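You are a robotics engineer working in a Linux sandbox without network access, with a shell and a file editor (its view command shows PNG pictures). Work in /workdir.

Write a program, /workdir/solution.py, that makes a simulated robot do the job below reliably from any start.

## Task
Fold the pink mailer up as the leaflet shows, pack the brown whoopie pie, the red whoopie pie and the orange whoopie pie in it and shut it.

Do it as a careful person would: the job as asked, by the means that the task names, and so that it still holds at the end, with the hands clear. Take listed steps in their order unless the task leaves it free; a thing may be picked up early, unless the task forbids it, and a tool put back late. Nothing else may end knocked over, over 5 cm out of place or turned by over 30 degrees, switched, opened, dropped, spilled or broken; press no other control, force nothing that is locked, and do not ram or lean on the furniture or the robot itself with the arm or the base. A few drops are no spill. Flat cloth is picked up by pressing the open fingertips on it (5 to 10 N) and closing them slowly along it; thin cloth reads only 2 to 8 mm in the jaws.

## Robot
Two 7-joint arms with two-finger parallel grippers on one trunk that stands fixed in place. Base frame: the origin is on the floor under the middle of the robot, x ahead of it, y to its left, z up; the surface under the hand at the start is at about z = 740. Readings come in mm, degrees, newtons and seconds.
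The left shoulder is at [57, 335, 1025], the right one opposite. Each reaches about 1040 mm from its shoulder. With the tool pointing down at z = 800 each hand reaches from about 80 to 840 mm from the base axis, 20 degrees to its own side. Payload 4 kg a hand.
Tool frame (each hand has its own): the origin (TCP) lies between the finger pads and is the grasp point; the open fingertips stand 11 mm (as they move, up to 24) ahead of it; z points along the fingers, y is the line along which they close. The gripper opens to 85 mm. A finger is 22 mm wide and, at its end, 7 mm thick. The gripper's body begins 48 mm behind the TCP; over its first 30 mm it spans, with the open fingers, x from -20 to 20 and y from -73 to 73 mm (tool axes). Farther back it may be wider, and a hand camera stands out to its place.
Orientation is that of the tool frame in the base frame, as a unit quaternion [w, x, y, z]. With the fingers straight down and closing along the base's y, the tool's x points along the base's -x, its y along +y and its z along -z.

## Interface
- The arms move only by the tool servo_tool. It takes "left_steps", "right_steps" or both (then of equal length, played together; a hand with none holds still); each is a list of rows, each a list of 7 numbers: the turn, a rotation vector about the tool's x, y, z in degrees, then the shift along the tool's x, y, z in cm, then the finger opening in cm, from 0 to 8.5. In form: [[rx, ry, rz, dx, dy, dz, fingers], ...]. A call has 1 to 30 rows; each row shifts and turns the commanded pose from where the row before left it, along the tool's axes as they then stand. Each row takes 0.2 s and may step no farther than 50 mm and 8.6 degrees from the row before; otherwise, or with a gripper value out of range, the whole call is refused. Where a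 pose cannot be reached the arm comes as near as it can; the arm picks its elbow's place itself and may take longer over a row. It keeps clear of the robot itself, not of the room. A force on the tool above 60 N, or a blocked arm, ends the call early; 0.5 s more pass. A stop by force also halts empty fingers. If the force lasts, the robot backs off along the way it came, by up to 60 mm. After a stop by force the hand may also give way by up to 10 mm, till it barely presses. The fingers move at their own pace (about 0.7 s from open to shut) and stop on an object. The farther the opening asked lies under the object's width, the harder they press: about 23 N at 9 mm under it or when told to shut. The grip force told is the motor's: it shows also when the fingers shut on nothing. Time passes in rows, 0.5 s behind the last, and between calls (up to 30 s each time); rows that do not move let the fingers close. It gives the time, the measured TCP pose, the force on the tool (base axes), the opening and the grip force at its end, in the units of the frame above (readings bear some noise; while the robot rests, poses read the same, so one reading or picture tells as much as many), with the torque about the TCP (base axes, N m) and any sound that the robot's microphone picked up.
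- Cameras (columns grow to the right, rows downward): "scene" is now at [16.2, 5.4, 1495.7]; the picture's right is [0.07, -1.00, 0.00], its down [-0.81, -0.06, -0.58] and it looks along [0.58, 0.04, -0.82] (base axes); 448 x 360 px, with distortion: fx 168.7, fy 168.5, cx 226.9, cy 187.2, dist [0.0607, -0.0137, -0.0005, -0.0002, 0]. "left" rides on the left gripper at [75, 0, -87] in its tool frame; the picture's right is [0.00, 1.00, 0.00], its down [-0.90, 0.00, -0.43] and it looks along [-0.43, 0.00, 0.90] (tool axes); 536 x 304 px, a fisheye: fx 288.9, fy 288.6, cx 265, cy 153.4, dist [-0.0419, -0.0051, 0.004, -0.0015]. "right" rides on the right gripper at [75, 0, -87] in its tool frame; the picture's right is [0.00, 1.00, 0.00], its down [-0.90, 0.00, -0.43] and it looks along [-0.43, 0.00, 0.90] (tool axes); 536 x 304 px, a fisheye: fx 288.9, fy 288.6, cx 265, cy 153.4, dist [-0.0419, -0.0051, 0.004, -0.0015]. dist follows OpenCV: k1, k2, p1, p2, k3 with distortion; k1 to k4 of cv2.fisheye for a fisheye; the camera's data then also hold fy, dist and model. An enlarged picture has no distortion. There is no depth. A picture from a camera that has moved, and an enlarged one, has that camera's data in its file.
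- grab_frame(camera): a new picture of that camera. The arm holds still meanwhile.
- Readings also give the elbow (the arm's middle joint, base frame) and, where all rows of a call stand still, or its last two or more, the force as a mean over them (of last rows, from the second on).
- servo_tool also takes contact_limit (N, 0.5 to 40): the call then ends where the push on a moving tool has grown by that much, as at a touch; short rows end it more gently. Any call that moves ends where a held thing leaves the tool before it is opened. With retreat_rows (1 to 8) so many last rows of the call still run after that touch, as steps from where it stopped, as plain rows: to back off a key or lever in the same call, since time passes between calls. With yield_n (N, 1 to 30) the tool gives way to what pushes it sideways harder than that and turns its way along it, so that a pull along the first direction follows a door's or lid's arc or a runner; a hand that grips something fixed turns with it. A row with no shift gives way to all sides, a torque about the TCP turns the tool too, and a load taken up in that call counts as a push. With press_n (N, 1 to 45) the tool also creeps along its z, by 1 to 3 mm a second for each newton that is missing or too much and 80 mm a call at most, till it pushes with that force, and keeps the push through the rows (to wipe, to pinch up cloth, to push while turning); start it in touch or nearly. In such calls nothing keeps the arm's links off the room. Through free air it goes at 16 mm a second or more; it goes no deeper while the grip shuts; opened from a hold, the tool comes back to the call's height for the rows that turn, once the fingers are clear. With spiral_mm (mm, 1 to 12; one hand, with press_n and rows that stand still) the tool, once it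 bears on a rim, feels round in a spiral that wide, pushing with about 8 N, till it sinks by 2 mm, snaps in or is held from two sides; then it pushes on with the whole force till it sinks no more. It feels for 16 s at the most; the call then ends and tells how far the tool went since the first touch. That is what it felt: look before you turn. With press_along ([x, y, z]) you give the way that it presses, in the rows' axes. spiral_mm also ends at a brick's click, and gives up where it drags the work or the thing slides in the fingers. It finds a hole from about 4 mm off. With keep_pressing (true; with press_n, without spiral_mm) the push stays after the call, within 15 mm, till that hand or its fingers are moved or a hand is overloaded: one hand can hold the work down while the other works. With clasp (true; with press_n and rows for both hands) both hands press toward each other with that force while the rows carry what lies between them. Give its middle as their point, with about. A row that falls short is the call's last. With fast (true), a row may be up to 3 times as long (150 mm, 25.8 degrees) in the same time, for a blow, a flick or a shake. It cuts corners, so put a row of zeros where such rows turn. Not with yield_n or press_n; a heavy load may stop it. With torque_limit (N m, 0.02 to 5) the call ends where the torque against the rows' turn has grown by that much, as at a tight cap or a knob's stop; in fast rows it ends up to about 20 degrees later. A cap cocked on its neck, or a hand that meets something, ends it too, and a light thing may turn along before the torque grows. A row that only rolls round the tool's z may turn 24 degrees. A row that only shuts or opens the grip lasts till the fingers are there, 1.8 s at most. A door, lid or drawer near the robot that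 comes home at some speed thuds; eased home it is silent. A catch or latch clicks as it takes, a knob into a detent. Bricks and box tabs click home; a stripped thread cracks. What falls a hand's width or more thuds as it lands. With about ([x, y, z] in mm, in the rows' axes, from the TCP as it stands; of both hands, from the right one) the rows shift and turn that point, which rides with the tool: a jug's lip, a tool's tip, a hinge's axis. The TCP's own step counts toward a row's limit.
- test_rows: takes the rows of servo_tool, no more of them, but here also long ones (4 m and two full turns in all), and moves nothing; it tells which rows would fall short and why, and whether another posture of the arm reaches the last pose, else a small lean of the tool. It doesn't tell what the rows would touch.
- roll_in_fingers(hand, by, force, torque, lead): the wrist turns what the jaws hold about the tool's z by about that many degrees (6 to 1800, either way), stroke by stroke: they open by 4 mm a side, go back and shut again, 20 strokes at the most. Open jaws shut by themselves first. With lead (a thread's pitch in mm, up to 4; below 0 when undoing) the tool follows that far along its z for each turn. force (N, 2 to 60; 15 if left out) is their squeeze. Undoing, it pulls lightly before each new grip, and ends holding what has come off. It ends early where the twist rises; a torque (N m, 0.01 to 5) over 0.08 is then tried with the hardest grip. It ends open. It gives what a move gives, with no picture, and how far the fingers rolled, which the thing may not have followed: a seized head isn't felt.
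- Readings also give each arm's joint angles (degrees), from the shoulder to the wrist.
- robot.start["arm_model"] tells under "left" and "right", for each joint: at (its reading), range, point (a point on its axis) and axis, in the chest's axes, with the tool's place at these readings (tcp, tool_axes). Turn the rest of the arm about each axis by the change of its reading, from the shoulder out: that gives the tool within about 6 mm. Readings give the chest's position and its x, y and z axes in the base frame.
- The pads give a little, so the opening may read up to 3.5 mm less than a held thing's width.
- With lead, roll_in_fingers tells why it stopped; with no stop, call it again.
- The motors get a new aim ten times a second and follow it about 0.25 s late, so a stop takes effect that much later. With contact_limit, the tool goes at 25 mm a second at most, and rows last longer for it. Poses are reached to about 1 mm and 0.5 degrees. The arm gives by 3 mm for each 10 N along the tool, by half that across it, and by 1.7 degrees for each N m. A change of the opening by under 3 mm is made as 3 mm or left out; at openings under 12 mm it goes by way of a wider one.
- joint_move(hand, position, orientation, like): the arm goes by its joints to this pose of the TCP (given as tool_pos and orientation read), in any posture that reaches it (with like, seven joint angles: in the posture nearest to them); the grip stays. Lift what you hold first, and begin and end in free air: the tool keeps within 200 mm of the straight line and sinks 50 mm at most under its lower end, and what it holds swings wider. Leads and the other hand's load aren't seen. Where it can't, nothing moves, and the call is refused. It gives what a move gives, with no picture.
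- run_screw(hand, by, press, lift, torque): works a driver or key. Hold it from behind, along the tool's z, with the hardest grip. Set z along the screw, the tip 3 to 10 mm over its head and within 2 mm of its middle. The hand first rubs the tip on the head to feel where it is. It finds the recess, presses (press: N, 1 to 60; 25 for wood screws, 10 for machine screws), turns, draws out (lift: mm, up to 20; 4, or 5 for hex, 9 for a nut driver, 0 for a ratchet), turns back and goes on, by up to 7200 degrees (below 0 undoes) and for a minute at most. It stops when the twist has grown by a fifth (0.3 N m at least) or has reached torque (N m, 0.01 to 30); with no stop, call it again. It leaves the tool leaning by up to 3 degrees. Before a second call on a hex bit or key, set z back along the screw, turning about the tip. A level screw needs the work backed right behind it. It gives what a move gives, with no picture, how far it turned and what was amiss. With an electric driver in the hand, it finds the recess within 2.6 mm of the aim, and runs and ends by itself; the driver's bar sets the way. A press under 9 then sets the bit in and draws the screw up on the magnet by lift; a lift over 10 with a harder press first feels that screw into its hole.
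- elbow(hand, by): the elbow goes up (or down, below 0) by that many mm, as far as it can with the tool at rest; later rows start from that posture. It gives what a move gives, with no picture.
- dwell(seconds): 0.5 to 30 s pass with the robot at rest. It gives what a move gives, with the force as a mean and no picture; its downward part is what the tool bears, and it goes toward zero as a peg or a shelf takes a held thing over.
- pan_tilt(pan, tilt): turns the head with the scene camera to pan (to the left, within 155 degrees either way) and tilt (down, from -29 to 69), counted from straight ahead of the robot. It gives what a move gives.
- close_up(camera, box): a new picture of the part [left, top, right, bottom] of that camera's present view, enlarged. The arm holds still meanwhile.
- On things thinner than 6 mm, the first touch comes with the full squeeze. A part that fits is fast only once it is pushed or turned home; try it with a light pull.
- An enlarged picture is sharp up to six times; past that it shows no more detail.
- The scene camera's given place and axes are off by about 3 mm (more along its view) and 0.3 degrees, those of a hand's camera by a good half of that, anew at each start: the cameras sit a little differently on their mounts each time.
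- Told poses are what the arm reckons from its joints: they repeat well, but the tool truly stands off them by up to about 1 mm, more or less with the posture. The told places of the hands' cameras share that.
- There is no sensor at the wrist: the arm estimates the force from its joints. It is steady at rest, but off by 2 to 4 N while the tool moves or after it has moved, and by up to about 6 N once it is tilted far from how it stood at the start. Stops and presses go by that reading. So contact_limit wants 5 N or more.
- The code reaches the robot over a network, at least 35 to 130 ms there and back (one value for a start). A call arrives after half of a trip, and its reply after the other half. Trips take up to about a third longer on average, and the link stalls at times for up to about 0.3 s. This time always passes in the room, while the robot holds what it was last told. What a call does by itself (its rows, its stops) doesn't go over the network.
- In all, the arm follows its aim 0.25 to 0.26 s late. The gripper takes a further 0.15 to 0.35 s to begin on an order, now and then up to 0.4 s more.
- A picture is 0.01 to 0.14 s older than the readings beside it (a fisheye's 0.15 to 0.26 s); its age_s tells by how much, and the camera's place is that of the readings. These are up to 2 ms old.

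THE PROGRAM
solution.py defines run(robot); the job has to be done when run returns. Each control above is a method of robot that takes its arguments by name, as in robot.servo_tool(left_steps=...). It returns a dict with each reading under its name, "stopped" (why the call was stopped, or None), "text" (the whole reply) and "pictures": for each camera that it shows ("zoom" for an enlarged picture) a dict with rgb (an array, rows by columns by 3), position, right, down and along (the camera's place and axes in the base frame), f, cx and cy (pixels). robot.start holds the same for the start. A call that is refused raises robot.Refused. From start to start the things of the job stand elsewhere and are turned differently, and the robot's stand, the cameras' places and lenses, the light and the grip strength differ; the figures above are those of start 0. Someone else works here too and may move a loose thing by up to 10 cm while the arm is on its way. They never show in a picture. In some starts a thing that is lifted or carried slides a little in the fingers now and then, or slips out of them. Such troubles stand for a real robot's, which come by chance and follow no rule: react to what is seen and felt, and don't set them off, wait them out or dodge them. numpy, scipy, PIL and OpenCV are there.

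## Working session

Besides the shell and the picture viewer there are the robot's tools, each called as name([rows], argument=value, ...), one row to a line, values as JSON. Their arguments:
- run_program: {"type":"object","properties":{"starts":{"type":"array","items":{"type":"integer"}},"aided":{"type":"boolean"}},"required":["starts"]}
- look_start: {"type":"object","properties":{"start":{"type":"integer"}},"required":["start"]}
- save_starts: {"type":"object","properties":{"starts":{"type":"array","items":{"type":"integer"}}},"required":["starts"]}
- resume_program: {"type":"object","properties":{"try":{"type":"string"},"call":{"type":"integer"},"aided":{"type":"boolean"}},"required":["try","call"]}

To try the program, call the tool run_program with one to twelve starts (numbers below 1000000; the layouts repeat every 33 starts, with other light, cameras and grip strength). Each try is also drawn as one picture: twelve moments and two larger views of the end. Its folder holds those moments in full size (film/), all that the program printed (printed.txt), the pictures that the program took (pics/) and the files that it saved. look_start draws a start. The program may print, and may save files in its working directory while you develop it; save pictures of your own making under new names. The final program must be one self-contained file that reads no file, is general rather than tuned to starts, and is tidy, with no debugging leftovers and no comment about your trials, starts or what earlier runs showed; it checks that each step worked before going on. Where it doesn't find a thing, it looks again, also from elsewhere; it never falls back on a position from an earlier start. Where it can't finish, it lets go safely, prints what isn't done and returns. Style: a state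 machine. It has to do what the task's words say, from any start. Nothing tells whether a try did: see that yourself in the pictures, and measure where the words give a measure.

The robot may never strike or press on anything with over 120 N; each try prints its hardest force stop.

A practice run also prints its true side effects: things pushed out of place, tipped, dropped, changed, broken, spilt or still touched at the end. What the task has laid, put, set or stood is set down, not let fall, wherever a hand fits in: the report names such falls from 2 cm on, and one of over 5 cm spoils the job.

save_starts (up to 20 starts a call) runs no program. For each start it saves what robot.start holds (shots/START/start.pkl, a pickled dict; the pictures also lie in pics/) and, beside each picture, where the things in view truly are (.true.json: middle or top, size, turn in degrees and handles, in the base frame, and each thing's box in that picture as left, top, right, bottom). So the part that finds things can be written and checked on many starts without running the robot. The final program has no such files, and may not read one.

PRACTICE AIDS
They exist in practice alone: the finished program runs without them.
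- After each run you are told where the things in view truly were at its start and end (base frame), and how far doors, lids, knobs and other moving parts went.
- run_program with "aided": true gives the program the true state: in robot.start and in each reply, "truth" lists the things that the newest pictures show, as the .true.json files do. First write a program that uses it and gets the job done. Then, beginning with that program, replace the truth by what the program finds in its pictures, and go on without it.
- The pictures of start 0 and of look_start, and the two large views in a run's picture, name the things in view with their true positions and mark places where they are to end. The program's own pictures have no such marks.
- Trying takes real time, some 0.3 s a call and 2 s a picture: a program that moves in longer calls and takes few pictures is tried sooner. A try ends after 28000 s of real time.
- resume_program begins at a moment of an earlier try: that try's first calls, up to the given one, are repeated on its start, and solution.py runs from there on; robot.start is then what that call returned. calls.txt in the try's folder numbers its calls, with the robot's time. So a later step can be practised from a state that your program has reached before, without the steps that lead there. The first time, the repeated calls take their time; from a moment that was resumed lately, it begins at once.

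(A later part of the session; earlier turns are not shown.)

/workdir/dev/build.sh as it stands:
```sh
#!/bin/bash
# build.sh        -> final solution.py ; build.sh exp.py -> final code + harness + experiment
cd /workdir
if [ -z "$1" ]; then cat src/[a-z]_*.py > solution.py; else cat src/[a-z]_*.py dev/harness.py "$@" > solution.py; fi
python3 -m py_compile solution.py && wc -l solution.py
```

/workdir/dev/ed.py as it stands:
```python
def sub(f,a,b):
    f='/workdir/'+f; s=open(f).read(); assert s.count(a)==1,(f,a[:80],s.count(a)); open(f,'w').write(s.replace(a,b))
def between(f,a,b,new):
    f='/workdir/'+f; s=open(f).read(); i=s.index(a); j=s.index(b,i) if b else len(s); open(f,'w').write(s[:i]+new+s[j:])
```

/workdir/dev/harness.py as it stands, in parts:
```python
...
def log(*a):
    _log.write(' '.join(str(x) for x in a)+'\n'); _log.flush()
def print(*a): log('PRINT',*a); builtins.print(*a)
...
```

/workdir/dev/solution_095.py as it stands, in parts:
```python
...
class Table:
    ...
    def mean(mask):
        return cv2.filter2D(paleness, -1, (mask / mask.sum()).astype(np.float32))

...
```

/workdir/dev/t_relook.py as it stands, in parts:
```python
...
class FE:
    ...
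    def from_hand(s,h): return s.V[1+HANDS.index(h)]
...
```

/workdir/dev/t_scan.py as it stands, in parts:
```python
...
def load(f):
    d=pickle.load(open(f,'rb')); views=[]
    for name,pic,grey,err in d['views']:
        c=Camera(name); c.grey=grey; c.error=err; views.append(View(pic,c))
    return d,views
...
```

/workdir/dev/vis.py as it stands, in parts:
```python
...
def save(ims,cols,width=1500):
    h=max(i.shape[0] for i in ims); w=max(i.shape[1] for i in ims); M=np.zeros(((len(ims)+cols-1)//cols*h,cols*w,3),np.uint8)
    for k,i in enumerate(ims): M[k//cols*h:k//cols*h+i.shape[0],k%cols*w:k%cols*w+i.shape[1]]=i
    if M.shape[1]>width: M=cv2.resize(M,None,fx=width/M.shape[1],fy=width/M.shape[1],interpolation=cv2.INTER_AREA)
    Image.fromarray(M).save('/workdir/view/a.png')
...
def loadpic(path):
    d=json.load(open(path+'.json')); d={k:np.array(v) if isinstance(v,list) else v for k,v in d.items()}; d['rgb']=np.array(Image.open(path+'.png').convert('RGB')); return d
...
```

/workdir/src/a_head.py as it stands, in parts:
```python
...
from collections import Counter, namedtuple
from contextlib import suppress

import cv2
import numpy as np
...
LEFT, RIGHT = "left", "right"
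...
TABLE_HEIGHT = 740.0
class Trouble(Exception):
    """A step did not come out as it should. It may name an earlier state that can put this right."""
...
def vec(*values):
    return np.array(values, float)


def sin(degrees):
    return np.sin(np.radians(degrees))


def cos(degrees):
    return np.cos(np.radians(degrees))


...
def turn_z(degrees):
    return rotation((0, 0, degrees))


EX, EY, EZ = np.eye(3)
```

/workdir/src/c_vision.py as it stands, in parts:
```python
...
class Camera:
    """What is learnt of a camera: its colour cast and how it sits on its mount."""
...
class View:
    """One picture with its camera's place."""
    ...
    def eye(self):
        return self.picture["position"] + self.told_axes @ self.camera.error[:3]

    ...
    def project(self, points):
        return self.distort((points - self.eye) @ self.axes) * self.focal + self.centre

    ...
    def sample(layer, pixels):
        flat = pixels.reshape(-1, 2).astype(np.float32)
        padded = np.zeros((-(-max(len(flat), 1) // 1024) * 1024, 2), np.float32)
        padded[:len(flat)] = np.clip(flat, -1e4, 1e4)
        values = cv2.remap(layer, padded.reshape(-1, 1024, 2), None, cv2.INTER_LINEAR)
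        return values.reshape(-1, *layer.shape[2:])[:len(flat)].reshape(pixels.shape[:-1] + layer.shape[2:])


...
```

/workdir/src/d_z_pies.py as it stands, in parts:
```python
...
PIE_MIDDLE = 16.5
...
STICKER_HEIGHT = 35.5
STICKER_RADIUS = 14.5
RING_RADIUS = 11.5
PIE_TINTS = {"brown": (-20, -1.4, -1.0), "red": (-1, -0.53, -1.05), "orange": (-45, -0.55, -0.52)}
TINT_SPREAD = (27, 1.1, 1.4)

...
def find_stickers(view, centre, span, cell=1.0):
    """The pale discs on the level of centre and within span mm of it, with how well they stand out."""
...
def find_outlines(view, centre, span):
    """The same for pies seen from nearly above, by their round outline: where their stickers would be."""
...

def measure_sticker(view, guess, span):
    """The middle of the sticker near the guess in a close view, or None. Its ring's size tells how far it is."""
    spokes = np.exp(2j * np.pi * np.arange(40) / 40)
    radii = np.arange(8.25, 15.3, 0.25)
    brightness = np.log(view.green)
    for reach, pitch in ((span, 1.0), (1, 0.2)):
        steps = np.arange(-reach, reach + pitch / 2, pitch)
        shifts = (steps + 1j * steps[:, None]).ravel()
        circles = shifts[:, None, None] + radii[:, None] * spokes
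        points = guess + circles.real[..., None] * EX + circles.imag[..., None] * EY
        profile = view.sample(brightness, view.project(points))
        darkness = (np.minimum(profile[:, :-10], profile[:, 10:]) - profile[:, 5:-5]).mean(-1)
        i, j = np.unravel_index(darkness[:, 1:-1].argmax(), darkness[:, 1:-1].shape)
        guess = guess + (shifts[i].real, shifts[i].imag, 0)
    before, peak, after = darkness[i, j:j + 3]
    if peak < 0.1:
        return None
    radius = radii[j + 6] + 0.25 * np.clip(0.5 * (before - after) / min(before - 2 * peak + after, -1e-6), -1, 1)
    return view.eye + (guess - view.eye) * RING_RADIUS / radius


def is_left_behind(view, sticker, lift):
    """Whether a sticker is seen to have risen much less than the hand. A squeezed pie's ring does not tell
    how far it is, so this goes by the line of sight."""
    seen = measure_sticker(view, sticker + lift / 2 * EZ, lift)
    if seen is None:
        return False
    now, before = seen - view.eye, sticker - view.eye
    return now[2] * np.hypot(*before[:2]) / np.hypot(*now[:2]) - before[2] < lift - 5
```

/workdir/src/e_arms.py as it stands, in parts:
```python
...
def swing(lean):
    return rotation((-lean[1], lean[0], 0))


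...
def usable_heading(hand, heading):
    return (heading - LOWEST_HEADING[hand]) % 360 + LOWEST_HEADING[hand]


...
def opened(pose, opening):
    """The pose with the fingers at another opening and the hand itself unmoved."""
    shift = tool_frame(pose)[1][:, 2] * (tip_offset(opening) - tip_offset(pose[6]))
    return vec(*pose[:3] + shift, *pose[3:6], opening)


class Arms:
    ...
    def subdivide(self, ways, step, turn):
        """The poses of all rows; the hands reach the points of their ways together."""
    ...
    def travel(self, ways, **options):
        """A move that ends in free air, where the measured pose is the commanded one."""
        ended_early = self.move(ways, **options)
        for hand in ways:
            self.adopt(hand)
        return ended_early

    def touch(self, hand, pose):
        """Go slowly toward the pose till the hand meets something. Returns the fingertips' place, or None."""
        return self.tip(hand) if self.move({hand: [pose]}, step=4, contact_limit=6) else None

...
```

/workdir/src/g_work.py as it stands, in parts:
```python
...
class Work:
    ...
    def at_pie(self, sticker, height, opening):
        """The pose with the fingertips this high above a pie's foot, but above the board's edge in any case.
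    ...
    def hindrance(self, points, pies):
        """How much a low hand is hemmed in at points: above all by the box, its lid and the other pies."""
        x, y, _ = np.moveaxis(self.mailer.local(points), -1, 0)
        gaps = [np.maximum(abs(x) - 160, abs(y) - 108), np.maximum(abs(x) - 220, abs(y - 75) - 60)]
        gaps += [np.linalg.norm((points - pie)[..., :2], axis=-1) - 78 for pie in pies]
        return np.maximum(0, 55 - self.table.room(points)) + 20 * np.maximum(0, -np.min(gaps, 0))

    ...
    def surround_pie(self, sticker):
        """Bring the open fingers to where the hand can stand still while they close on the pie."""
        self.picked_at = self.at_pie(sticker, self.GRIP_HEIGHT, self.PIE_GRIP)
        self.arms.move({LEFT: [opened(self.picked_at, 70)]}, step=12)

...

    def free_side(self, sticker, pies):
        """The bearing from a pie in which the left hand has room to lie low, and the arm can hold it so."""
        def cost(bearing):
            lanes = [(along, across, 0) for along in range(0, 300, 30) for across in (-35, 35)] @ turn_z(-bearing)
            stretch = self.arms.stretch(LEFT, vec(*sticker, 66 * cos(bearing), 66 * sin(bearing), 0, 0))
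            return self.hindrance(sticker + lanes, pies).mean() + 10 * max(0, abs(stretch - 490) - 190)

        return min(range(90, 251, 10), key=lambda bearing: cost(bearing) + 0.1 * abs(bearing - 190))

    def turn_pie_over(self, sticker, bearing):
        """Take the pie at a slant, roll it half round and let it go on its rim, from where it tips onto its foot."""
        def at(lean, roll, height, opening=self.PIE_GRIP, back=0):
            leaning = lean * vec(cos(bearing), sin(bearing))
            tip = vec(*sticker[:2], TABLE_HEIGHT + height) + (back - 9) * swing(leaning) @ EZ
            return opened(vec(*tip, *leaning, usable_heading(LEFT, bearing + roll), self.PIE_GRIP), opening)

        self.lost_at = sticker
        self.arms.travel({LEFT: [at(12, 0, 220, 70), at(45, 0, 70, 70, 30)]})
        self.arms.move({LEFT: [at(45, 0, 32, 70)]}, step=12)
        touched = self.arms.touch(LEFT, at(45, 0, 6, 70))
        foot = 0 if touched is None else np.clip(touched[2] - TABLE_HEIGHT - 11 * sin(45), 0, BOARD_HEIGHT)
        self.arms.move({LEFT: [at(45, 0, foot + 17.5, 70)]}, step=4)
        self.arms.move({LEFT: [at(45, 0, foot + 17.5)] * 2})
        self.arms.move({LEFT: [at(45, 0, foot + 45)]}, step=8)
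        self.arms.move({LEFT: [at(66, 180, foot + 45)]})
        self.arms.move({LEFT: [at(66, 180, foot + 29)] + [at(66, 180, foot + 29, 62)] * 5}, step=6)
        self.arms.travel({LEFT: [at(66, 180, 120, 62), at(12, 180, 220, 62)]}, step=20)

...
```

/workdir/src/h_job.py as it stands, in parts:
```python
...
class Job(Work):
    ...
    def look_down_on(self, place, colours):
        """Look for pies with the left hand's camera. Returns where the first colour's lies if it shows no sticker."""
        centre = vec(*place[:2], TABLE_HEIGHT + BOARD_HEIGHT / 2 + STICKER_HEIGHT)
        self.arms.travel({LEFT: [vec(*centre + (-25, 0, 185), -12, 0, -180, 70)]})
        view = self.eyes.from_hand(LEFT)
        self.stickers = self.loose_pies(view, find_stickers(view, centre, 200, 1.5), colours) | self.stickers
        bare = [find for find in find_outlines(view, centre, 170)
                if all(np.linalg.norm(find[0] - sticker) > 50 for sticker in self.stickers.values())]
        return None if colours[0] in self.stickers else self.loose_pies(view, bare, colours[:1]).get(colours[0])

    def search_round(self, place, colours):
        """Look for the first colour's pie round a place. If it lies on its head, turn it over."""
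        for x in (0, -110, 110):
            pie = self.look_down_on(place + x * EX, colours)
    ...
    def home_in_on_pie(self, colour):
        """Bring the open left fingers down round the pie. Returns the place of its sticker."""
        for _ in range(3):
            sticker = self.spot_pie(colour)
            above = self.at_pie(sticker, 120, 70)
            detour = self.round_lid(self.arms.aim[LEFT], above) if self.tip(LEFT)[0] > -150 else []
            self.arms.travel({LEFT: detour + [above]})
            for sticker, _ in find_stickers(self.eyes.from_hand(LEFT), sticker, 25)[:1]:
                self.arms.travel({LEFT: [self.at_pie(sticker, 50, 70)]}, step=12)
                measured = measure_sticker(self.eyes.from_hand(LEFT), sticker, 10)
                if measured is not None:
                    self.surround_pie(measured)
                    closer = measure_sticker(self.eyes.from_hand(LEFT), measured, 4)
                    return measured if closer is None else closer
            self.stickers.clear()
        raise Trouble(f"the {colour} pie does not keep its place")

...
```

```bash
cd /workdir; python3 - <<'E'
import sys; sys.path.insert(0,'dev')
from ed import *
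sub('src/e_arms.py','''    def touch(self, hand, pose):''','''    def can_follow(self, hand, way):
        rows = self.rows(hand, self.subdivide({hand: way}, 400, 45)[hand])
        return "fall short" not in self.robot.test_rows(**{hand + "_steps": rows})["text"]

    def touch(self, hand, pose):''')
between('src/g_work.py','    def free_side(self','        self.lost_at = sticker','''    def slanting(self, sticker, bearing, lean, roll, height, opening=PIE_GRIP, back=0):
        """A pose at a pie in which the hand's body leans toward the bearing."""
        leaning = lean * vec(cos(bearing), sin(bearing))
        tip = vec(*sticker[:2], TABLE_HEIGHT + height) + (back - 9) * swing(leaning) @ EZ
        return opened(vec(*tip, *leaning, usable_heading(LEFT, bearing + roll), self.PIE_GRIP), opening)

    def free_side(self, sticker, pies):
        """The bearing from a pie in which the left hand has room to lie low, and the arm can turn it there."""
        def cost(bearing):
            lanes = [(along, across, 0) for along in range(0, 300, 30) for across in (-35, 35)] @ turn_z(-bearing)
            stretch = self.arms.stretch(LEFT, self.slanting(sticker, bearing, 66, 0, 35))
            strain = 10 * max(0, abs(stretch - 490) - 190) + 0.1 * abs(bearing - 190)
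            return self.hindrance(sticker + lanes, pies).mean() + strain

        stations = ((12, 0, 220), (45, 0, 17), (45, 0, 50), (66, 180, 50), (66, 180, 120), (12, 180, 220))
        for bearing in sorted(range(90, 251, 10), key=cost)[:8]:
            if self.arms.can_follow(LEFT, [self.slanting(sticker, bearing, *station) for station in stations]):
                return bearing
        raise Trouble("there is no room to turn a pie over")

    def turn_pie_over(self, sticker, bearing):
        """Take the pie at a slant, roll it half round and let it go on its rim, from where it tips onto its foot."""
        at = partial(self.slanting, sticker, bearing)
''')
sub('src/a_head.py','from contextlib import suppress\n','from contextlib import suppress\nfrom functools import partial\n')
between('src/d_z_pies.py','def measure_sticker','def is_left_behind','''def fit_ring(view, guess, span, lean=(0, 0)):
    """How dark the ring of a sticker with this lean stands out near the guess in a close view, and where the
    sticker would be if its pie stood upright. The ring's size tells how far it is."""
    across, along, up = swing(lean).T
    spokes = np.exp(2j * np.pi * np.arange(40) / 40)
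    radii = np.arange(8.25, 15.3, 0.25)
    brightness = np.log(view.green)
    for reach, pitch in ((span, 1.0), (1, 0.2)):
        steps = np.arange(-reach, reach + pitch / 2, pitch)
        shifts = (steps + 1j * steps[:, None]).ravel()
        circles = shifts[:, None, None] + radii[:, None] * spokes
        points = guess + circles.real[..., None] * across + circles.imag[..., None] * along
        profile = view.sample(brightness, view.project(points))
        darkness = (np.minimum(profile[:, :-10], profile[:, 10:]) - profile[:, 5:-5]).mean(-1)
        i, j = np.unravel_index(darkness[:, 1:-1].argmax(), darkness[:, 1:-1].shape)
        guess = guess + shifts[i].real * across + shifts[i].imag * along
    before, peak, after = darkness[i, j:j + 3]
    radius = radii[j + 6] + 0.25 * np.clip(0.5 * (before - after) / min(before - 2 * peak + after, -1e-6), -1, 1)
    return peak, view.eye + (guess - view.eye) * RING_RADIUS / radius + (STICKER_HEIGHT - PIE_MIDDLE) * (EZ - up)


def measure_sticker(view, guess):
    """The sticker near the guess in a close view, or None. Its pie may lean on the board's edge."""
    darkness, sticker = fit_ring(view, guess, 10)
    if darkness > FAINTEST_RING:
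        return sticker
    leans = [(x, y) for x in range(-28, 29, 7) for y in range(-28, 29, 7) if np.hypot(x, y) < 30]
    darkness, sticker = max((fit_ring(view, guess, 10, lean) for lean in leans), key=lambda found: found[0])
    return sticker if darkness > 1.4 * FAINTEST_RING else None


''')
sub('src/d_z_pies.py','''    seen = measure_sticker(view, sticker + lift / 2 * EZ, lift)
    if seen is None:
        return False
''','''    darkness, seen = fit_ring(view, sticker + lift / 2 * EZ, lift)
    if darkness < FAINTEST_RING:
        return False
''')
sub('src/d_z_pies.py','RING_RADIUS = 11.5\n','RING_RADIUS = 11.5\nFAINTEST_RING = 0.1  # in log brightness\n')
sub('src/h_job.py','''            for sticker, _ in find_stickers(self.eyes.from_hand(LEFT), sticker, 25)[:1]:
                self.arms.travel({LEFT: [self.at_pie(sticker, 50, 70)]}, step=12)
                measured = measure_sticker(self.eyes.from_hand(LEFT), sticker, 10)
                if measured is not None:
                    self.surround_pie(measured)
                    closer = measure_sticker(self.eyes.from_hand(LEFT), measured, 4)
                    return measured if closer is None else closer
''','''            view = self.eyes.from_hand(LEFT)
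            for sticker, _ in (find_stickers(view, sticker, 25) or find_outlines(view, sticker, 25))[:1]:
                self.arms.travel({LEFT: [self.at_pie(sticker, 50, 70)]}, step=12)
                measured = measure_sticker(self.eyes.from_hand(LEFT), sticker)
                if measured is not None:
                    self.surround_pie(measured)
                    darkness, closer = fit_ring(self.eyes.from_hand(LEFT), measured, 4)
                    return closer if darkness > FAINTEST_RING else measured
''')
sub('src/h_job.py','measure_sticker(self.eyes.from_hand(LEFT), sticker, 10)','measure_sticker(self.eyes.from_hand(LEFT), sticker)')
E
cat > dev/t_tilt.py <<'E'
from vis import *
def cam(run):
    D=pickle.load(open(sorted(glob.glob(f'/workdir/runs/{run}/state_*'))[-1],'rb')); c=Camera('left'); c.grey,c.error=D['cams']['left']; return c
for run,lo,hi,truth in (('102_start18',115,132,(746,249,762)),('102_start30',203,220,(673,52,763)),('102_start9',65,82,(656,108,762)),('102_start57',65,85,(638,293,762)),('102_start9',133,136,(571,113,756))):
    last=None
    for f in sorted(glob.glob(f'/workdir/runs/{run}/pics/*_left.png')):
        n=int(f.split('/')[-1][:3])
        if not lo<=n<=hi: continue
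        v=View(loadpic(f[:-4]),cam(run)); t=vec(*truth)+19.5*EZ
        if v.eye[2]>1010: continue
        if v.eye[2]>930:
            F=find_stickers(v,t,25); O=find_outlines(v,t,25); print(run,n,'stickers',[s-t for s,_ in F],'outlines',[s-t for s,_ in O]); last=(F or O or [(t,0)])[0][0]; continue
        t0=time.time(); m=measure_sticker(v,last); print(run,n,'   measured',None if m is None else m-t,'%.1fs'%(time.time()-t0))
        print('      elsewhere',[measure_sticker(v,last+d) for d in (vec(0,45,0),vec(-40,-30,0))])
E
python3 dev/t_tilt.py
```

```text
102_start18 120 stickers [array([-5.,  2.,  0.])] outlines [array([ 1.5, -1.5,  0. ])]
102_start18 123    measured [-6.17 -1.51  2.1 ] 4.4s
      elsewhere [None, None]
102_start18 128 stickers [array([-5.,  3.,  0.])] outlines [array([1.5, 0. , 0. ])]
102_start18 130    measured [-6.45 -1.26  2.66] 3.9s
      elsewhere [None, None]
102_start30 206 stickers [] outlines []
102_start30 211 stickers [] outlines [array([ 0. , -1.5,  0. ])]
102_start30 217 stickers [] outlines [array([ 0. , -1.5,  0. ])]
102_start9 69 stickers [array([-3., -5.,  0.])] outlines [array([9. , 1.5, 0. ])]
102_start9 71    measured [1.68 2.73 0.04] 4.5s
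      elsewhere [None, None]
102_start9 77 stickers [array([-4., -4.,  0.])] outlines [array([9., 3., 0.])]
102_start9 80    measured [1.52 2.17 0.28] 4.7s
      elsewhere [None, None]
102_start57 73 stickers [array([-6.,  5.,  0.])] outlines [array([3. , 1.5, 0. ])]
102_start57 75    measured [-2.69 -2.18 -0.88] 4.4s
      elsewhere [None, None]
102_start57 81 stickers [array([-5.,  3.,  0.])] outlines [array([3., 0., 0.])]
102_start57 83    measured [-2.42 -1.93 -1.05] 4.4s
      elsewhere [None, None]
102_start9 133 stickers [array([25., 19.,  0.])] outlines [array([4.5, 1.5, 0. ])]
102_start9 135    measured None 4.2s
      elsewhere [None, None]
```

```bash
cd /workdir; dev/build.sh dev/x14.py
```

```text
2144 solution.py
```

run_program(starts=[9,18,30,49,57], aided=true)

```text
start 9: the program ran to its end; ended at 353 s after 204 calls; force stops 0; side effects: none; picture: runs/103_start9/film.png
truly, at the start (base frame, mm): pink mailer middle [566.0, -262.0, 742.0], turned -91.0 degrees; brown whoopie pie middle [705.0, 147.0, 766.0], turned 134.0 degrees; pink mailer inside top [570.0, -262.0, 743.0], turned -91.0 degrees; red whoopie pie middle [634.0, 192.0, 766.0], turned 148.0 degrees; orange whoopie pie middle [563.0, 237.0, 766.0], turned 162.0 degrees; pink mailer front wall middle [485.0, -260.0, 742.0], turned to -0.0 degrees (shut 90.0, open 0.0); pink mailer left front ear middle [489.0, -138.0, 742.0], turned to -0.0 degrees (shut 90.0, open 0.0); pink mailer left outer wall middle [568.0, -129.0, 742.0], turned to -0.0 degrees (shut 90.0, open 0.0); pink mailer left wall top middle [569.0, -97.0, 742.0], turned to -0.0 degrees (shut 90.0, open 0.0); pink mailer back wall middle [646.0, -263.0, 742.0], turned to -0.0 degrees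 (shut 90.0, open 0.0); pink mailer left inner wall middle [569.0, -65.0, 742.0], turned to -0.0 degrees (shut 90.0, open 0.0); pink mailer left back ear middle [647.0, -141.0, 742.0], turned to 0.0 degrees (shut 90.0, open 0.0); pink mailer right front ear middle [484.0, -383.0, 742.0], turned to -0.0 degrees (shut 90.0, open 0.0); pink mailer right outer wall middle [563.0, -394.0, 742.0], turned to -0.0 degrees (shut 90.0, open 0.0); pink mailer right back ear middle [643.0, -385.0, 742.0], turned to -0.0 degrees (shut 90.0, open 0.0); serving board middle [634.0, 192.0, 745.0], turned 148.0 degrees
truly, at the end (base frame, mm): pink mailer middle [566.0, -262.0, 741.0], turned -91.0 degrees; brown whoopie pie middle [529.0, -200.0, 759.0], turned 132.0 degrees; pink mailer inside top [570.0, -262.0, 743.0], turned -91.0 degrees; red whoopie pie middle [530.0, -322.0, 759.0], turned 153.0 degrees; orange whoopie pie middle [541.0, 227.0, 776.0], turned 111.0 degrees; pink mailer right front ear middle [484.0, -383.0, 742.0], turned to -0.0 degrees (shut 90.0, open 0.0); pink mailer front wall middle [485.0, -260.0, 742.0], turned to 0.1 degrees (shut 90.0, open 0.0); pink mailer right wall top middle [563.0, -426.0, 742.0], turned to -0.0 degrees (shut 90.0, open 0.0); pink mailer right outer wall middle [563.0, -394.0, 742.0], turned to 0.0 degrees (shut 90.0, open 0.0); pink mailer right inner wall middle [562.0, -458.0, 742.0], turned to -0.0 degrees (shut 90.0, open 0.0); pink mailer right back ear middle [643.0, -385.0, 742.0], turned to 0.0 degrees (shut 90.0, open 0.0); pink mailer left front ear middle [489.0, -138.0, 742.0], turned to -0.0 degrees (shut 90.0, open 0.0); pink mailer back wall middle [646.0, -263.0, 742.0], turned to 0.0 degrees (shut 90.0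, open 0.0)
truly, parts that move: pink mailer front wall turns from 90 (shut) to 0 (open) degrees: -0 at the start, -0 to 0.1 on the way, 0.1 at the end; pink mailer left front ear turns from 90 (shut) to 0 (open) degrees: -0 at the start, -0 to -0 on the way, -0 at the end; pink mailer left outer wall turns from 90 (shut) to 0 (open) degrees: -0 at the start, -0 to -0 on the way, 0 at the end; pink mailer left wall top turns from 90 (shut) to 0 (open) degrees: -0 at the start, -0 to -0 on the way, -0 at the end; pink mailer back wall turns from 90 (shut) to 0 (open) degrees: -0 at the start, -0 to -0 on the way, 0 at the end; pink mailer left inner wall turns from 90 (shut) to 0 (open) degrees: -0 at the start, -0 to -0 on the way, -0 at the end; pink mailer left back ear turns from 90 (shut) to 0 (open) degrees: 0 at the start, 0 to 0 on the way, 0 at the end; pink mailer right front ear turns from 90 (shut) to 0 (open) degrees: -0 at the start, -0 to -0 on the way, -0 at the end
brown ok; red ok; orange FAIL the orange pie does not keep its place;

start 18: the program ran to its end; ended at 223 s after 146 calls; force stops 0; side effects: none; picture: runs/103_start18/film.png
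truly, at the start (base frame, mm): pink mailer middle [574.0, -105.0, 742.0], turned -84.0 degrees; brown whoopie pie middle [844.0, 196.0, 766.0], turned 170.0 degrees; pink mailer inside top [578.0, -105.0, 743.0], turned -84.0 degrees; red whoopie pie middle [760.0, 190.0, 766.0], turned -176.0 degrees; orange whoopie pie middle [677.0, 184.0, 766.0], turned -162.0 degrees; pink mailer right front ear middle [509.0, -236.0, 742.0], turned to -0.0 degrees (shut 90.0, open 0.0); pink mailer front wall middle [494.0, -114.0, 742.0], turned to -0.0 degrees (shut 90.0, open 0.0); pink mailer right outer wall middle [589.0, -237.0, 742.0], turned to 0.0 degrees (shut 90.0, open 0.0); pink mailer right wall top middle [592.0, -269.0, 742.0], turned to -0.0 degrees (shut 90.0, open 0.0); pink mailer right inner wall middle [596.0, -300.0, 742.0], turned to -0.0 degrees (shut 90.0, open 0.0); pink mailer right back ear middle [666.0, -218.0, 742.0], turned to -0.0 degrees (shut 90.0, open 0.0); pink mailer back wall middle [654.0, -96.0, 742.0], turned to -0.0 degrees (shut 90.0, open 0.0); pink mailer left front ear middle [482.0, 8.0, 742.0], turned to -0.0 degrees (shut 90.0, open 0.0); pink mailer left outer wall middle [559.0, 27.0, 742.0], turned to 0.0 degrees (shut 90.0, open 0.0); pink mailer left inner wall middle [552.0, 90.0, 742.0], turned to -0.0 degrees (shut 90.0, open 0.0); pink mailer right lid wing middle [746.0, -200.0, 742.0], turned to -0.0 degrees (shut 90.0, open 0.0)
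truly, at the end (base frame, mm): 
truly, parts that move: pink mailer right front ear turns from 90 (shut) to 0 (open) degrees: -0 at the start, -0 to -0 on the way, -0 at the end; pink mailer front wall turns from 90 (shut) to 0 (open) degrees: -0 at the start, -0 to -0 on the way, -0 at the end; pink mailer right outer wall turns from 90 (shut) to 0 (open) degrees: 0 at the start, 0 to 0 on the way, 0 at the end; pink mailer right wall top turns from 90 (shut) to 0 (open) degrees: -0 at the start, -0 to -0 on the way, -0 at the end; pink mailer right inner wall turns from 90 (shut) to 0 (open) degrees: -0 at the start, -0 to -0 on the way, -0 at the end; pink mailer right back ear turns from 90 (shut) to 0 (open) degrees: -0 at the start, -0 to -0 on the way, -0 at the end; pink mailer back wall turns from 90 (shut) to 0 (open) degrees: -0 at the start, -0 to -0 on the way, -0 at the end; pink mailer left front ear turns from 90 (shut) to 0 (open) degrees: -0 at the start, -0 to -0 on the way, -0 at the end
brown FAIL there is no room to turn a pie over; red ok; orange ok;

start 30: the program ran to its end; ended at 342 s after 200 calls; force stops 0; side effects: none; picture: runs/103_start30/film.png
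truly, at the start (base frame, mm): pink mailer middle [625.0, -188.0, 742.0], turned 142.0 degrees; brown whoopie pie middle [581.0, 157.0, 766.0], turned -39.0 degrees; pink mailer inside top [623.0, -191.0, 743.0], turned 142.0 degrees; red whoopie pie middle [657.0, 121.0, 766.0], turned -25.0 degrees; orange whoopie pie middle [733.0, 85.0, 766.0], turned -11.0 degrees; pink mailer right back ear middle [480.0, -174.0, 742.0], turned to -0.0 degrees (shut 90.0, open 0.0); pink mailer right lid wing middle [437.0, -243.0, 742.0], turned to -0.0 degrees (shut 90.0, open 0.0); pink mailer back wall middle [575.0, -251.0, 742.0], turned to -0.0 degrees (shut 90.0, open 0.0); pink mailer lid middle [526.0, -313.0, 742.0], turned to -0.0 degrees (shut 90.0, open 0.0); pink mailer right outer wall middle [521.0, -106.0, 742.0], turned to 0.0 degrees (shut 90.0, open 0.0); pink mailer right wall top middle [495.0, -86.0, 742.0], turned to -0.0 degrees (shut 90.0, open 0.0); pink mailer tuck flap middle [480.0, -372.0, 741.0], turned to 0.0 degrees (shut 90.0, open 0.0); pink mailer right inner wall middle [471.0, -66.0, 742.0], turned to -0.0 degrees (shut 90.0, open 0.0); serving board middle [657.0, 121.0, 745.0], turned -25.0 degrees; berry cream round middle [670.0, 328.0, 750.0], turned 90.0 degrees; pink mailer right front ear middle [578.0, -50.0, 742.0], turned to -0.0 degrees (shut 90.0, open 0.0)
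truly, at the end (base frame, mm): pink mailer middle [625.0, -188.0, 742.0], turned 142.0 degrees; brown whoopie pie middle [533.0, -200.0, 759.0], turned -47.0 degrees; pink mailer inside top [623.0, -191.0, 743.0], turned 142.0 degrees; red whoopie pie middle [534.0, -320.0, 759.0], turned -26.0 degrees; orange whoopie pie middle [671.0, 53.0, 763.0], turned -17.0 degrees; pink mailer tuck flap middle [480.0, -372.0, 741.0], turned to 0.0 degrees (shut 90.0, open 0.0); pink mailer right lid wing middle [437.0, -243.0, 742.0], turned to 0.0 degrees (shut 90.0, open 0.0); pink mailer lid middle [526.0, -313.0, 742.0], turned to -0.0 degrees (shut 90.0, open 0.0); pink mailer left lid wing middle [615.0, -383.0, 742.0], turned to 0.0 degrees (shut 90.0, open 0.0); pink mailer right back ear middle [480.0, -174.0, 742.0], turned to 0.0 degrees (shut 90.0, open 0.0); pink mailer back wall middle [575.0, -251.0, 742.0], turned to 0.1 degrees (shut 90.0, open 0.0); vanilla cream round middle [671.0, 412.0, 750.0], turned 90.0 degrees; berry cream round middle [670.0, 328.0, 750.0], turned 90.0 degrees; pink mailer left back ear middle [672.0, -325.0, 742.0], turned to 0.0 degrees (shut 90.0, open 0.0)
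truly, parts that move: pink mailer right back ear turns from 90 (shut) to 0 (open) degrees: -0 at the start, -0 to -0 on the way, 0 at the end; pink mailer right lid wing turns from 90 (shut) to 0 (open) degrees: -0 at the start, -0 to -0 on the way, 0 at the end; pink mailer back wall turns from 90 (shut) to 0 (open) degrees: -0 at the start, -0 to 0.1 on the way, 0.1 at the end; pink mailer lid turns from 90 (shut) to 0 (open) degrees: -0 at the start, -0 to 0.1 on the way, -0 at the end; pink mailer right outer wall turns from 90 (shut) to 0 (open) degrees: 0 at the start, 0 to 0 on the way, 0 at the end; pink mailer right wall top turns from 90 (shut) to 0 (open) degrees: -0 at the start, -0 to -0 on the way, -0 at the end; pink mailer tuck flap turns from 90 (shut) to 0 (open) degrees: 0 at the start, 0 to 0 on the way, 0 at the end; pink mailer right inner wall turns from 90 (shut) to 0 (open) degrees: -0 at the start, -0 to -0 on the way, -0 at the end
brown ok; red ok; orange FAIL the orange pie does not keep its place;

start 49: the program ran to its end; ended at 378 s after 217 calls; force stops 0; side effects: none; picture: runs/103_start49/film.png
truly, at the start (base frame, mm): pink mailer middle [519.0, -119.0, 742.0], turned 57.0 degrees; brown whoopie pie middle [525.0, 230.0, 766.0], turned 3.0 degrees; pink mailer inside top [515.0, -117.0, 743.0], turned 57.0 degrees; red whoopie pie middle [605.0, 255.0, 766.0], turned 17.0 degrees; orange whoopie pie middle [686.0, 280.0, 766.0], turned 31.0 degrees; serving board middle [605.0, 255.0, 745.0], turned 17.0 degrees; berry cream round middle [671.0, 428.0, 750.0], turned 90.0 degrees; pink mailer back wall middle [450.0, -75.0, 742.0], turned to -0.1 degrees (shut 90.0, open 0.0); vanilla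 cream round middle [672.0, 512.0, 750.0], turned 90.0 degrees; vanilla cream round middle [754.0, 428.0, 750.0], turned 90.0 degrees; pink mailer lid middle [384.0, -33.0, 742.0], turned to -0.0 degrees (shut 90.0, open 0.0); pink mailer left back ear middle [386.0, -179.0, 742.0], turned to 0.0 degrees (shut 90.0, open 0.0); pink mailer left lid wing middle [323.0, -128.0, 742.0], turned to -0.0 degrees (shut 90.0, open 0.0); pink mailer right back ear middle [518.0, 27.0, 742.0], turned to -0.0 degrees (shut 90.0, open 0.0); small lined tray middle [755.0, 470.0, 744.0], turned -90.0 degrees; pink mailer left outer wall middle [447.0, -230.0, 742.0], turned to 0.0 degrees (shut 90.0, open 0.0)
truly, at the end (base frame, mm): pink mailer middle [519.0, -119.0, 741.0], turned 57.0 degrees; brown whoopie pie middle [530.0, -200.0, 759.0], turned 5.0 degrees; pink mailer inside top [515.0, -117.0, 743.0], turned 57.0 degrees; red whoopie pie middle [529.0, -322.0, 756.0], turned -10.0 degrees; orange whoopie pie middle [502.0, -260.0, 759.0], turned -32.0 degrees; pink mailer left front ear middle [519.0, -265.0, 742.0], turned to -0.0 degrees (shut 90.0, open 0.0); pink mailer left outer wall middle [447.0, -230.0, 741.0], turned to 0.0 degrees (shut 90.0, open 0.0); pink mailer left wall top middle [430.0, -258.0, 742.0], turned to 0.0 degrees (shut 90.0, open 0.0); pink mailer left inner wall middle [413.0, -284.0, 741.0], turned to -0.0 degrees (shut 90.0, open 0.0); pink mailer front wall middle [586.0, -162.0, 742.0], turned to 0.0 degrees (shut 90.0, open 0.0); pink mailer left back ear middle [386.0, -179.0, 742.0], turned to 0.0 degrees (shut 90.0, open 0.0); pink mailer back wall middle [451.0, -75.0, 742.0], turned to 0.0 degrees (shut 90.0, open 0.0); pink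 mailer left lid wing middle [323.0, -128.0, 742.0], turned to -0.0 degrees (shut 90.0, open 0.0); pink mailer right front ear middle [651.0, -58.0, 742.0], turned to -0.0 degrees (shut 90.0, open 0.0); pink mailer lid middle [384.0, -33.0, 742.0], turned to -0.0 degrees (shut 90.0, open 0.0); pink mailer right outer wall middle [590.0, -7.0, 742.0], turned to 0.0 degrees (shut 90.0, open 0.0)
truly, parts that move: pink mailer back wall turns from 90 (shut) to 0 (open) degrees: -0.1 at the start, -0.1 to -0 on the way, 0 at the end; pink mailer lid turns from 90 (shut) to 0 (open) degrees: -0 at the start, -0 to -0 on the way, -0 at the end; pink mailer left back ear turns from 90 (shut) to 0 (open) degrees: 0 at the start, 0 to 0 on the way, 0 at the end; pink mailer left lid wing turns from 90 (shut) to 0 (open) degrees: -0 at the start, -0 to -0 on the way, -0 at the end; pink mailer right back ear turns from 90 (shut) to 0 (open) degrees: -0 at the start, -0 to -0 on the way, 0 at the end; pink mailer left outer wall turns from 90 (shut) to 0 (open) degrees: 0 at the start, 0 to 0 on the way, 0 at the end; pink mailer right lid wing turns from 90 (shut) to 0 (open) degrees: -0 at the start, -0 to -0 on the way, 0 at the end; pink mailer front wall turns from 90 (shut) to 0 (open) degrees: -0 at the start, -0 to -0 on the way, 0 at the end
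brown ok; red ok; orange ok;

start 57: the program ran to its end; ended at 346 s after 204 calls; force stops 0; side effects: none; picture: runs/103_start57/film.png
truly, at the start (base frame, mm): pink mailer middle [544.0, -195.0, 741.0], turned -117.0 degrees; brown whoopie pie middle [658.0, 238.0, 766.0], turned -170.0 degrees; pink mailer inside top [547.0, -197.0, 743.0], turned -117.0 degrees; red whoopie pie middle [581.0, 203.0, 766.0], turned -156.0 degrees; orange whoopie pie middle [504.0, 169.0, 766.0], turned -142.0 degrees; pink mailer front wall middle [472.0, -159.0, 741.0], turned to 0.0 degrees (shut 90.0, open 0.0); pink mailer right front ear middle [418.0, -269.0, 741.0], turned to -0.0 degrees (shut 90.0, open 0.0); pink mailer right outer wall middle [484.0, -313.0, 741.0], turned to -0.0 degrees (shut 90.0, open 0.0); pink mailer back wall middle [616.0, -232.0, 741.0], turned to -0.0 degrees (shut 90.0, open 0.0); pink mailer right wall top middle [469.0, -342.0, 741.0], turned to -0.0 degrees (shut 90.0, open 0.0); pink mailer right back ear middle [559.0, -340.0, 741.0], turned to 0.0 degrees (shut 90.0, open 0.0); pink mailer left front ear middle [529.0, -50.0, 741.0], turned to -0.0 degrees (shut 90.0, open 0.0); pink mailer left outer wall middle [604.0, -77.0, 741.0], turned to -0.0 degrees (shut 90.0, open 0.0); pink mailer right inner wall middle [455.0, -370.0, 741.0], turned to -0.0 degrees (shut 90.0, open 0.0); serving board middle [581.0, 203.0, 745.0], turned -156.0 degrees; pink mailer left back ear middle [670.0, -122.0, 741.0], turned to 0.0 degrees (shut 90.0, open 0.0)
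truly, at the end (base frame, mm): pink mailer middle [544.0, -195.0, 741.0], turned -117.0 degrees; brown whoopie pie middle [532.0, -200.0, 759.0], turned -165.0 degrees; pink mailer inside top [547.0, -197.0, 743.0], turned -117.0 degrees; red whoopie pie middle [530.0, -320.0, 759.0], turned 172.0 degrees; orange whoopie pie middle [513.0, -260.0, 759.0], turned -101.0 degrees; pink mailer right outer wall middle [484.0, -313.0, 741.0], turned to 0.0 degrees (shut 90.0, open 0.0); pink mailer right front ear middle [418.0, -269.0, 741.0], turned to 0.0 degrees (shut 90.0, open 0.0); pink mailer right wall top middle [469.0, -342.0, 741.0], turned to 0.0 degrees (shut 90.0, open 0.0); pink mailer right back ear middle [559.0, -340.0, 741.0], turned to 0.0 degrees (shut 90.0, open 0.0); pink mailer front wall middle [472.0, -159.0, 741.0], turned to 0.0 degrees (shut 90.0, open 0.0); pink mailer back wall middle [616.0, -232.0, 741.0], turned to 0.0 degrees (shut 90.0, open 0.0); pink mailer right inner wall middle [455.0, -370.0, 741.0], turned to 0.0 degrees (shut 90.0, open 0.0); pink mailer right lid wing middle [635.0, -369.0, 741.0], turned to 0.0 degrees (shut 90.0, open 0.0); pink mailer lid middle [686.0, -268.0, 741.0], turned to -0.0 degrees (shut 90.0, open 0.0); pink mailer left outer wall middle [604.0, -77.0, 741.0], turned to 0.0 degrees (shut 90.0, open 0.0); pink mailer left front ear middle [529.0, -50.0, 742.0], turned to -0.0 degrees (shut 90.0, open 0.0)
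truly, parts that move: pink mailer front wall turns from 90 (shut) to 0 (open) degrees: 0 at the start, 0 to 0 on the way, 0 at the end; pink mailer right front ear turns from 90 (shut) to 0 (open) degrees: -0 at the start, -0 to -0 on the way, 0 at the end; pink mailer right outer wall turns from 90 (shut) to 0 (open) degrees: -0 at the start, -0 to -0 on the way, 0 at the end; pink mailer back wall turns from 90 (shut) to 0 (open) degrees: -0 at the start, -0 to -0 on the way, 0 at the end; pink mailer right wall top turns from 90 (shut) to 0 (open) degrees: -0 at the start, -0 to -0 on the way, 0 at the end; pink mailer right back ear turns from 90 (shut) to 0 (open) degrees: 0 at the start, 0 to 0 on the way, 0 at the end; pink mailer left front ear turns from 90 (shut) to 0 (open) degrees: -0 at the start, -0 to -0 on the way, -0 at the end; pink mailer left outer wall turns from 90 (shut) to 0 (open) degrees: -0 at the start, -0 to -0 on the way, 0 at the end
brown ok; red ok; orange ok;
```

```bash
cd /workdir; for s in 9 30; do echo "=== $s"; grep -v "^   [0-9]* t[0-9]* lift_pie" runs/103_start$s/log.txt | cut -c1-200 | tail -n 16; done; grep -B6 -A3 "brown FAIL" runs/103_start18/log.txt | cut -c1-200; python3 - <<'E'
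from PIL import Image
import glob
def near(run):
    return sorted(glob.glob(f'runs/{run}/pics/*_left.png'))
rows=[near('103_start9')[-12:-8],near('103_start9')[-8:-4],near('103_start30')[-6:-2]]
W,H=536,304
im=Image.new('RGB',(4*W,3*H))
for i,r in enumerate(rows):
    print([x[-12:] for x in r])
    for j,f in enumerate(r): im.paste(Image.open(f),(j*W,i*H))
im=im.resize((1600,int(1600*3*H/(4*W))))
im.save('view/a.png')
E
```

```text
=== 9
   139 home_in_on_pie orange [562.6 238.3 785.5] err [-0.4  1.3  0. ]
orange mode 0 [562.6 238.3 785.5]
   call 141 test_rows ['every row is in reach']
   150 t247 turn_pie_over [200]  
   down [583.8 269.9] -> None [] truth [534.0, 228.0, 766.0]
   down [473.8 269.9] -> [537.3 226.9] [] truth [534.0, 228.0, 766.0]
   down [537.3 226.9] -> [540.8 225.9] [] truth [534.0, 228.0, 766.0]
   call 161 test_rows ['every row is in reach']
   170 t286 turn_pie_over [200]  
   down [540.8 225.9] -> [536.8 226.4] [] truth [541.0, 227.0, 776.0]
   down [693.8 269.9] -> None [] truth [541.0, 227.0, 776.0]
   down [630.  191.5] -> None [] truth [541.0, 227.0, 776.0]
   down [520.  191.5] -> None ['orange'] truth [541.0, 227.0, 776.0]
   196 t332 home_in_on_pie ['orange']  
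orange FAIL the orange pie does not keep its place 
   204 t353 withdraw []  
=== 30
   down [552.8  22.3] -> None ['red', 'orange'] truth [524.0, 17.0, 756.0]
   128 home_in_on_pie red [520.5  16.6 773.6] err [-3.5 -0.4 -1.9]
red OK
   143 home_in_on_pie orange [729.1  84.2 784.1] err [-3.9 -0.8 -1.4]
orange mode 0 [729.1  84.2 784.1]
   call 145 test_rows ['every row is in reach']
   154 t252 turn_pie_over [200]  
   down [734.3  64.7] -> [700.3  74.2] [] truth [701.0, 74.0, 766.0]
   down [700.3  74.2] -> [702.3  73.2] [] truth [701.0, 74.0, 766.0]
   call 163 test_rows ['every row is in reach']
   172 t285 turn_pie_over [200]  
   down [702.3  73.2] -> [671.3  52.7] [] truth [671.0, 53.0, 763.0]
   down [624.3  64.7] -> None ['orange'] truth [671.0, 53.0, 763.0]
   192 t325 home_in_on_pie ['orange']  
orange FAIL the orange pie does not keep its place 
   200 t342 withdraw []  
   call 27 test_rows ['left hand would fall short: row 3, 4, 5, 6, 7, 8, 9, 18 (row 3: joint 3, 4, 5 at its end (1 is at the shoulder); short by 4.0 mm and 12.0 degrees; no clear posture reaches the l
   call 28 test_rows ['left hand would fall short: row 1, 2, 3, 12 (row 1: joint 4 at its end (1 is at the shoulder); short by 15.0 mm and 10.0 degrees; no clear posture reaches the last pose from her
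   call 29 test_rows ['left hand would fall short: row 1, 2, 11 (row 1: joint 7 at its end (1 is at the shoulder); short by 39.0 mm and 22.0 degrees; no clear posture reaches the last pose from here; 
   call 30 test_rows ['left hand would fall short: row 1, 2, 11 (row 1: joint 4 at its end (1 is at the shoulder); short by 40.0 mm and 22.0 degrees; no clear posture reaches the last pose from here; 
   call 31 test_rows ['left hand would fall short: row 1, 11 (row 1: joint 4, 7 at its end (1 is at the shoulder); short by 36.0 mm and 14.0 degrees; no clear posture reaches the last pose from here; 
   call 32 test_rows ['left hand would fall short: row 2, 3, 4, 5, 6, 7, 8, 9, 10, 17 (row 2: joint 4 at its end (1 is at the shoulder); short by 6.0 mm and 23.0 degrees; no clear posture reaches the 
brown FAIL there is no room to turn a pie over 
   40 t61 withdraw []  
   49 home_in_on_pie red [755.5 189.1 786.6] err [-4.5 -0.9  1.1]
   52 t72 lift_pie []  w 47.2 grip 2.0
['189_left.png', '191_left.png', '205_left.png', '207_left.png']
['209_left.png', '212_left.png', '214_left.png', '216_left.png']
['208_left.png', '210_left.png', '212_left.png', '218_left.png']
```

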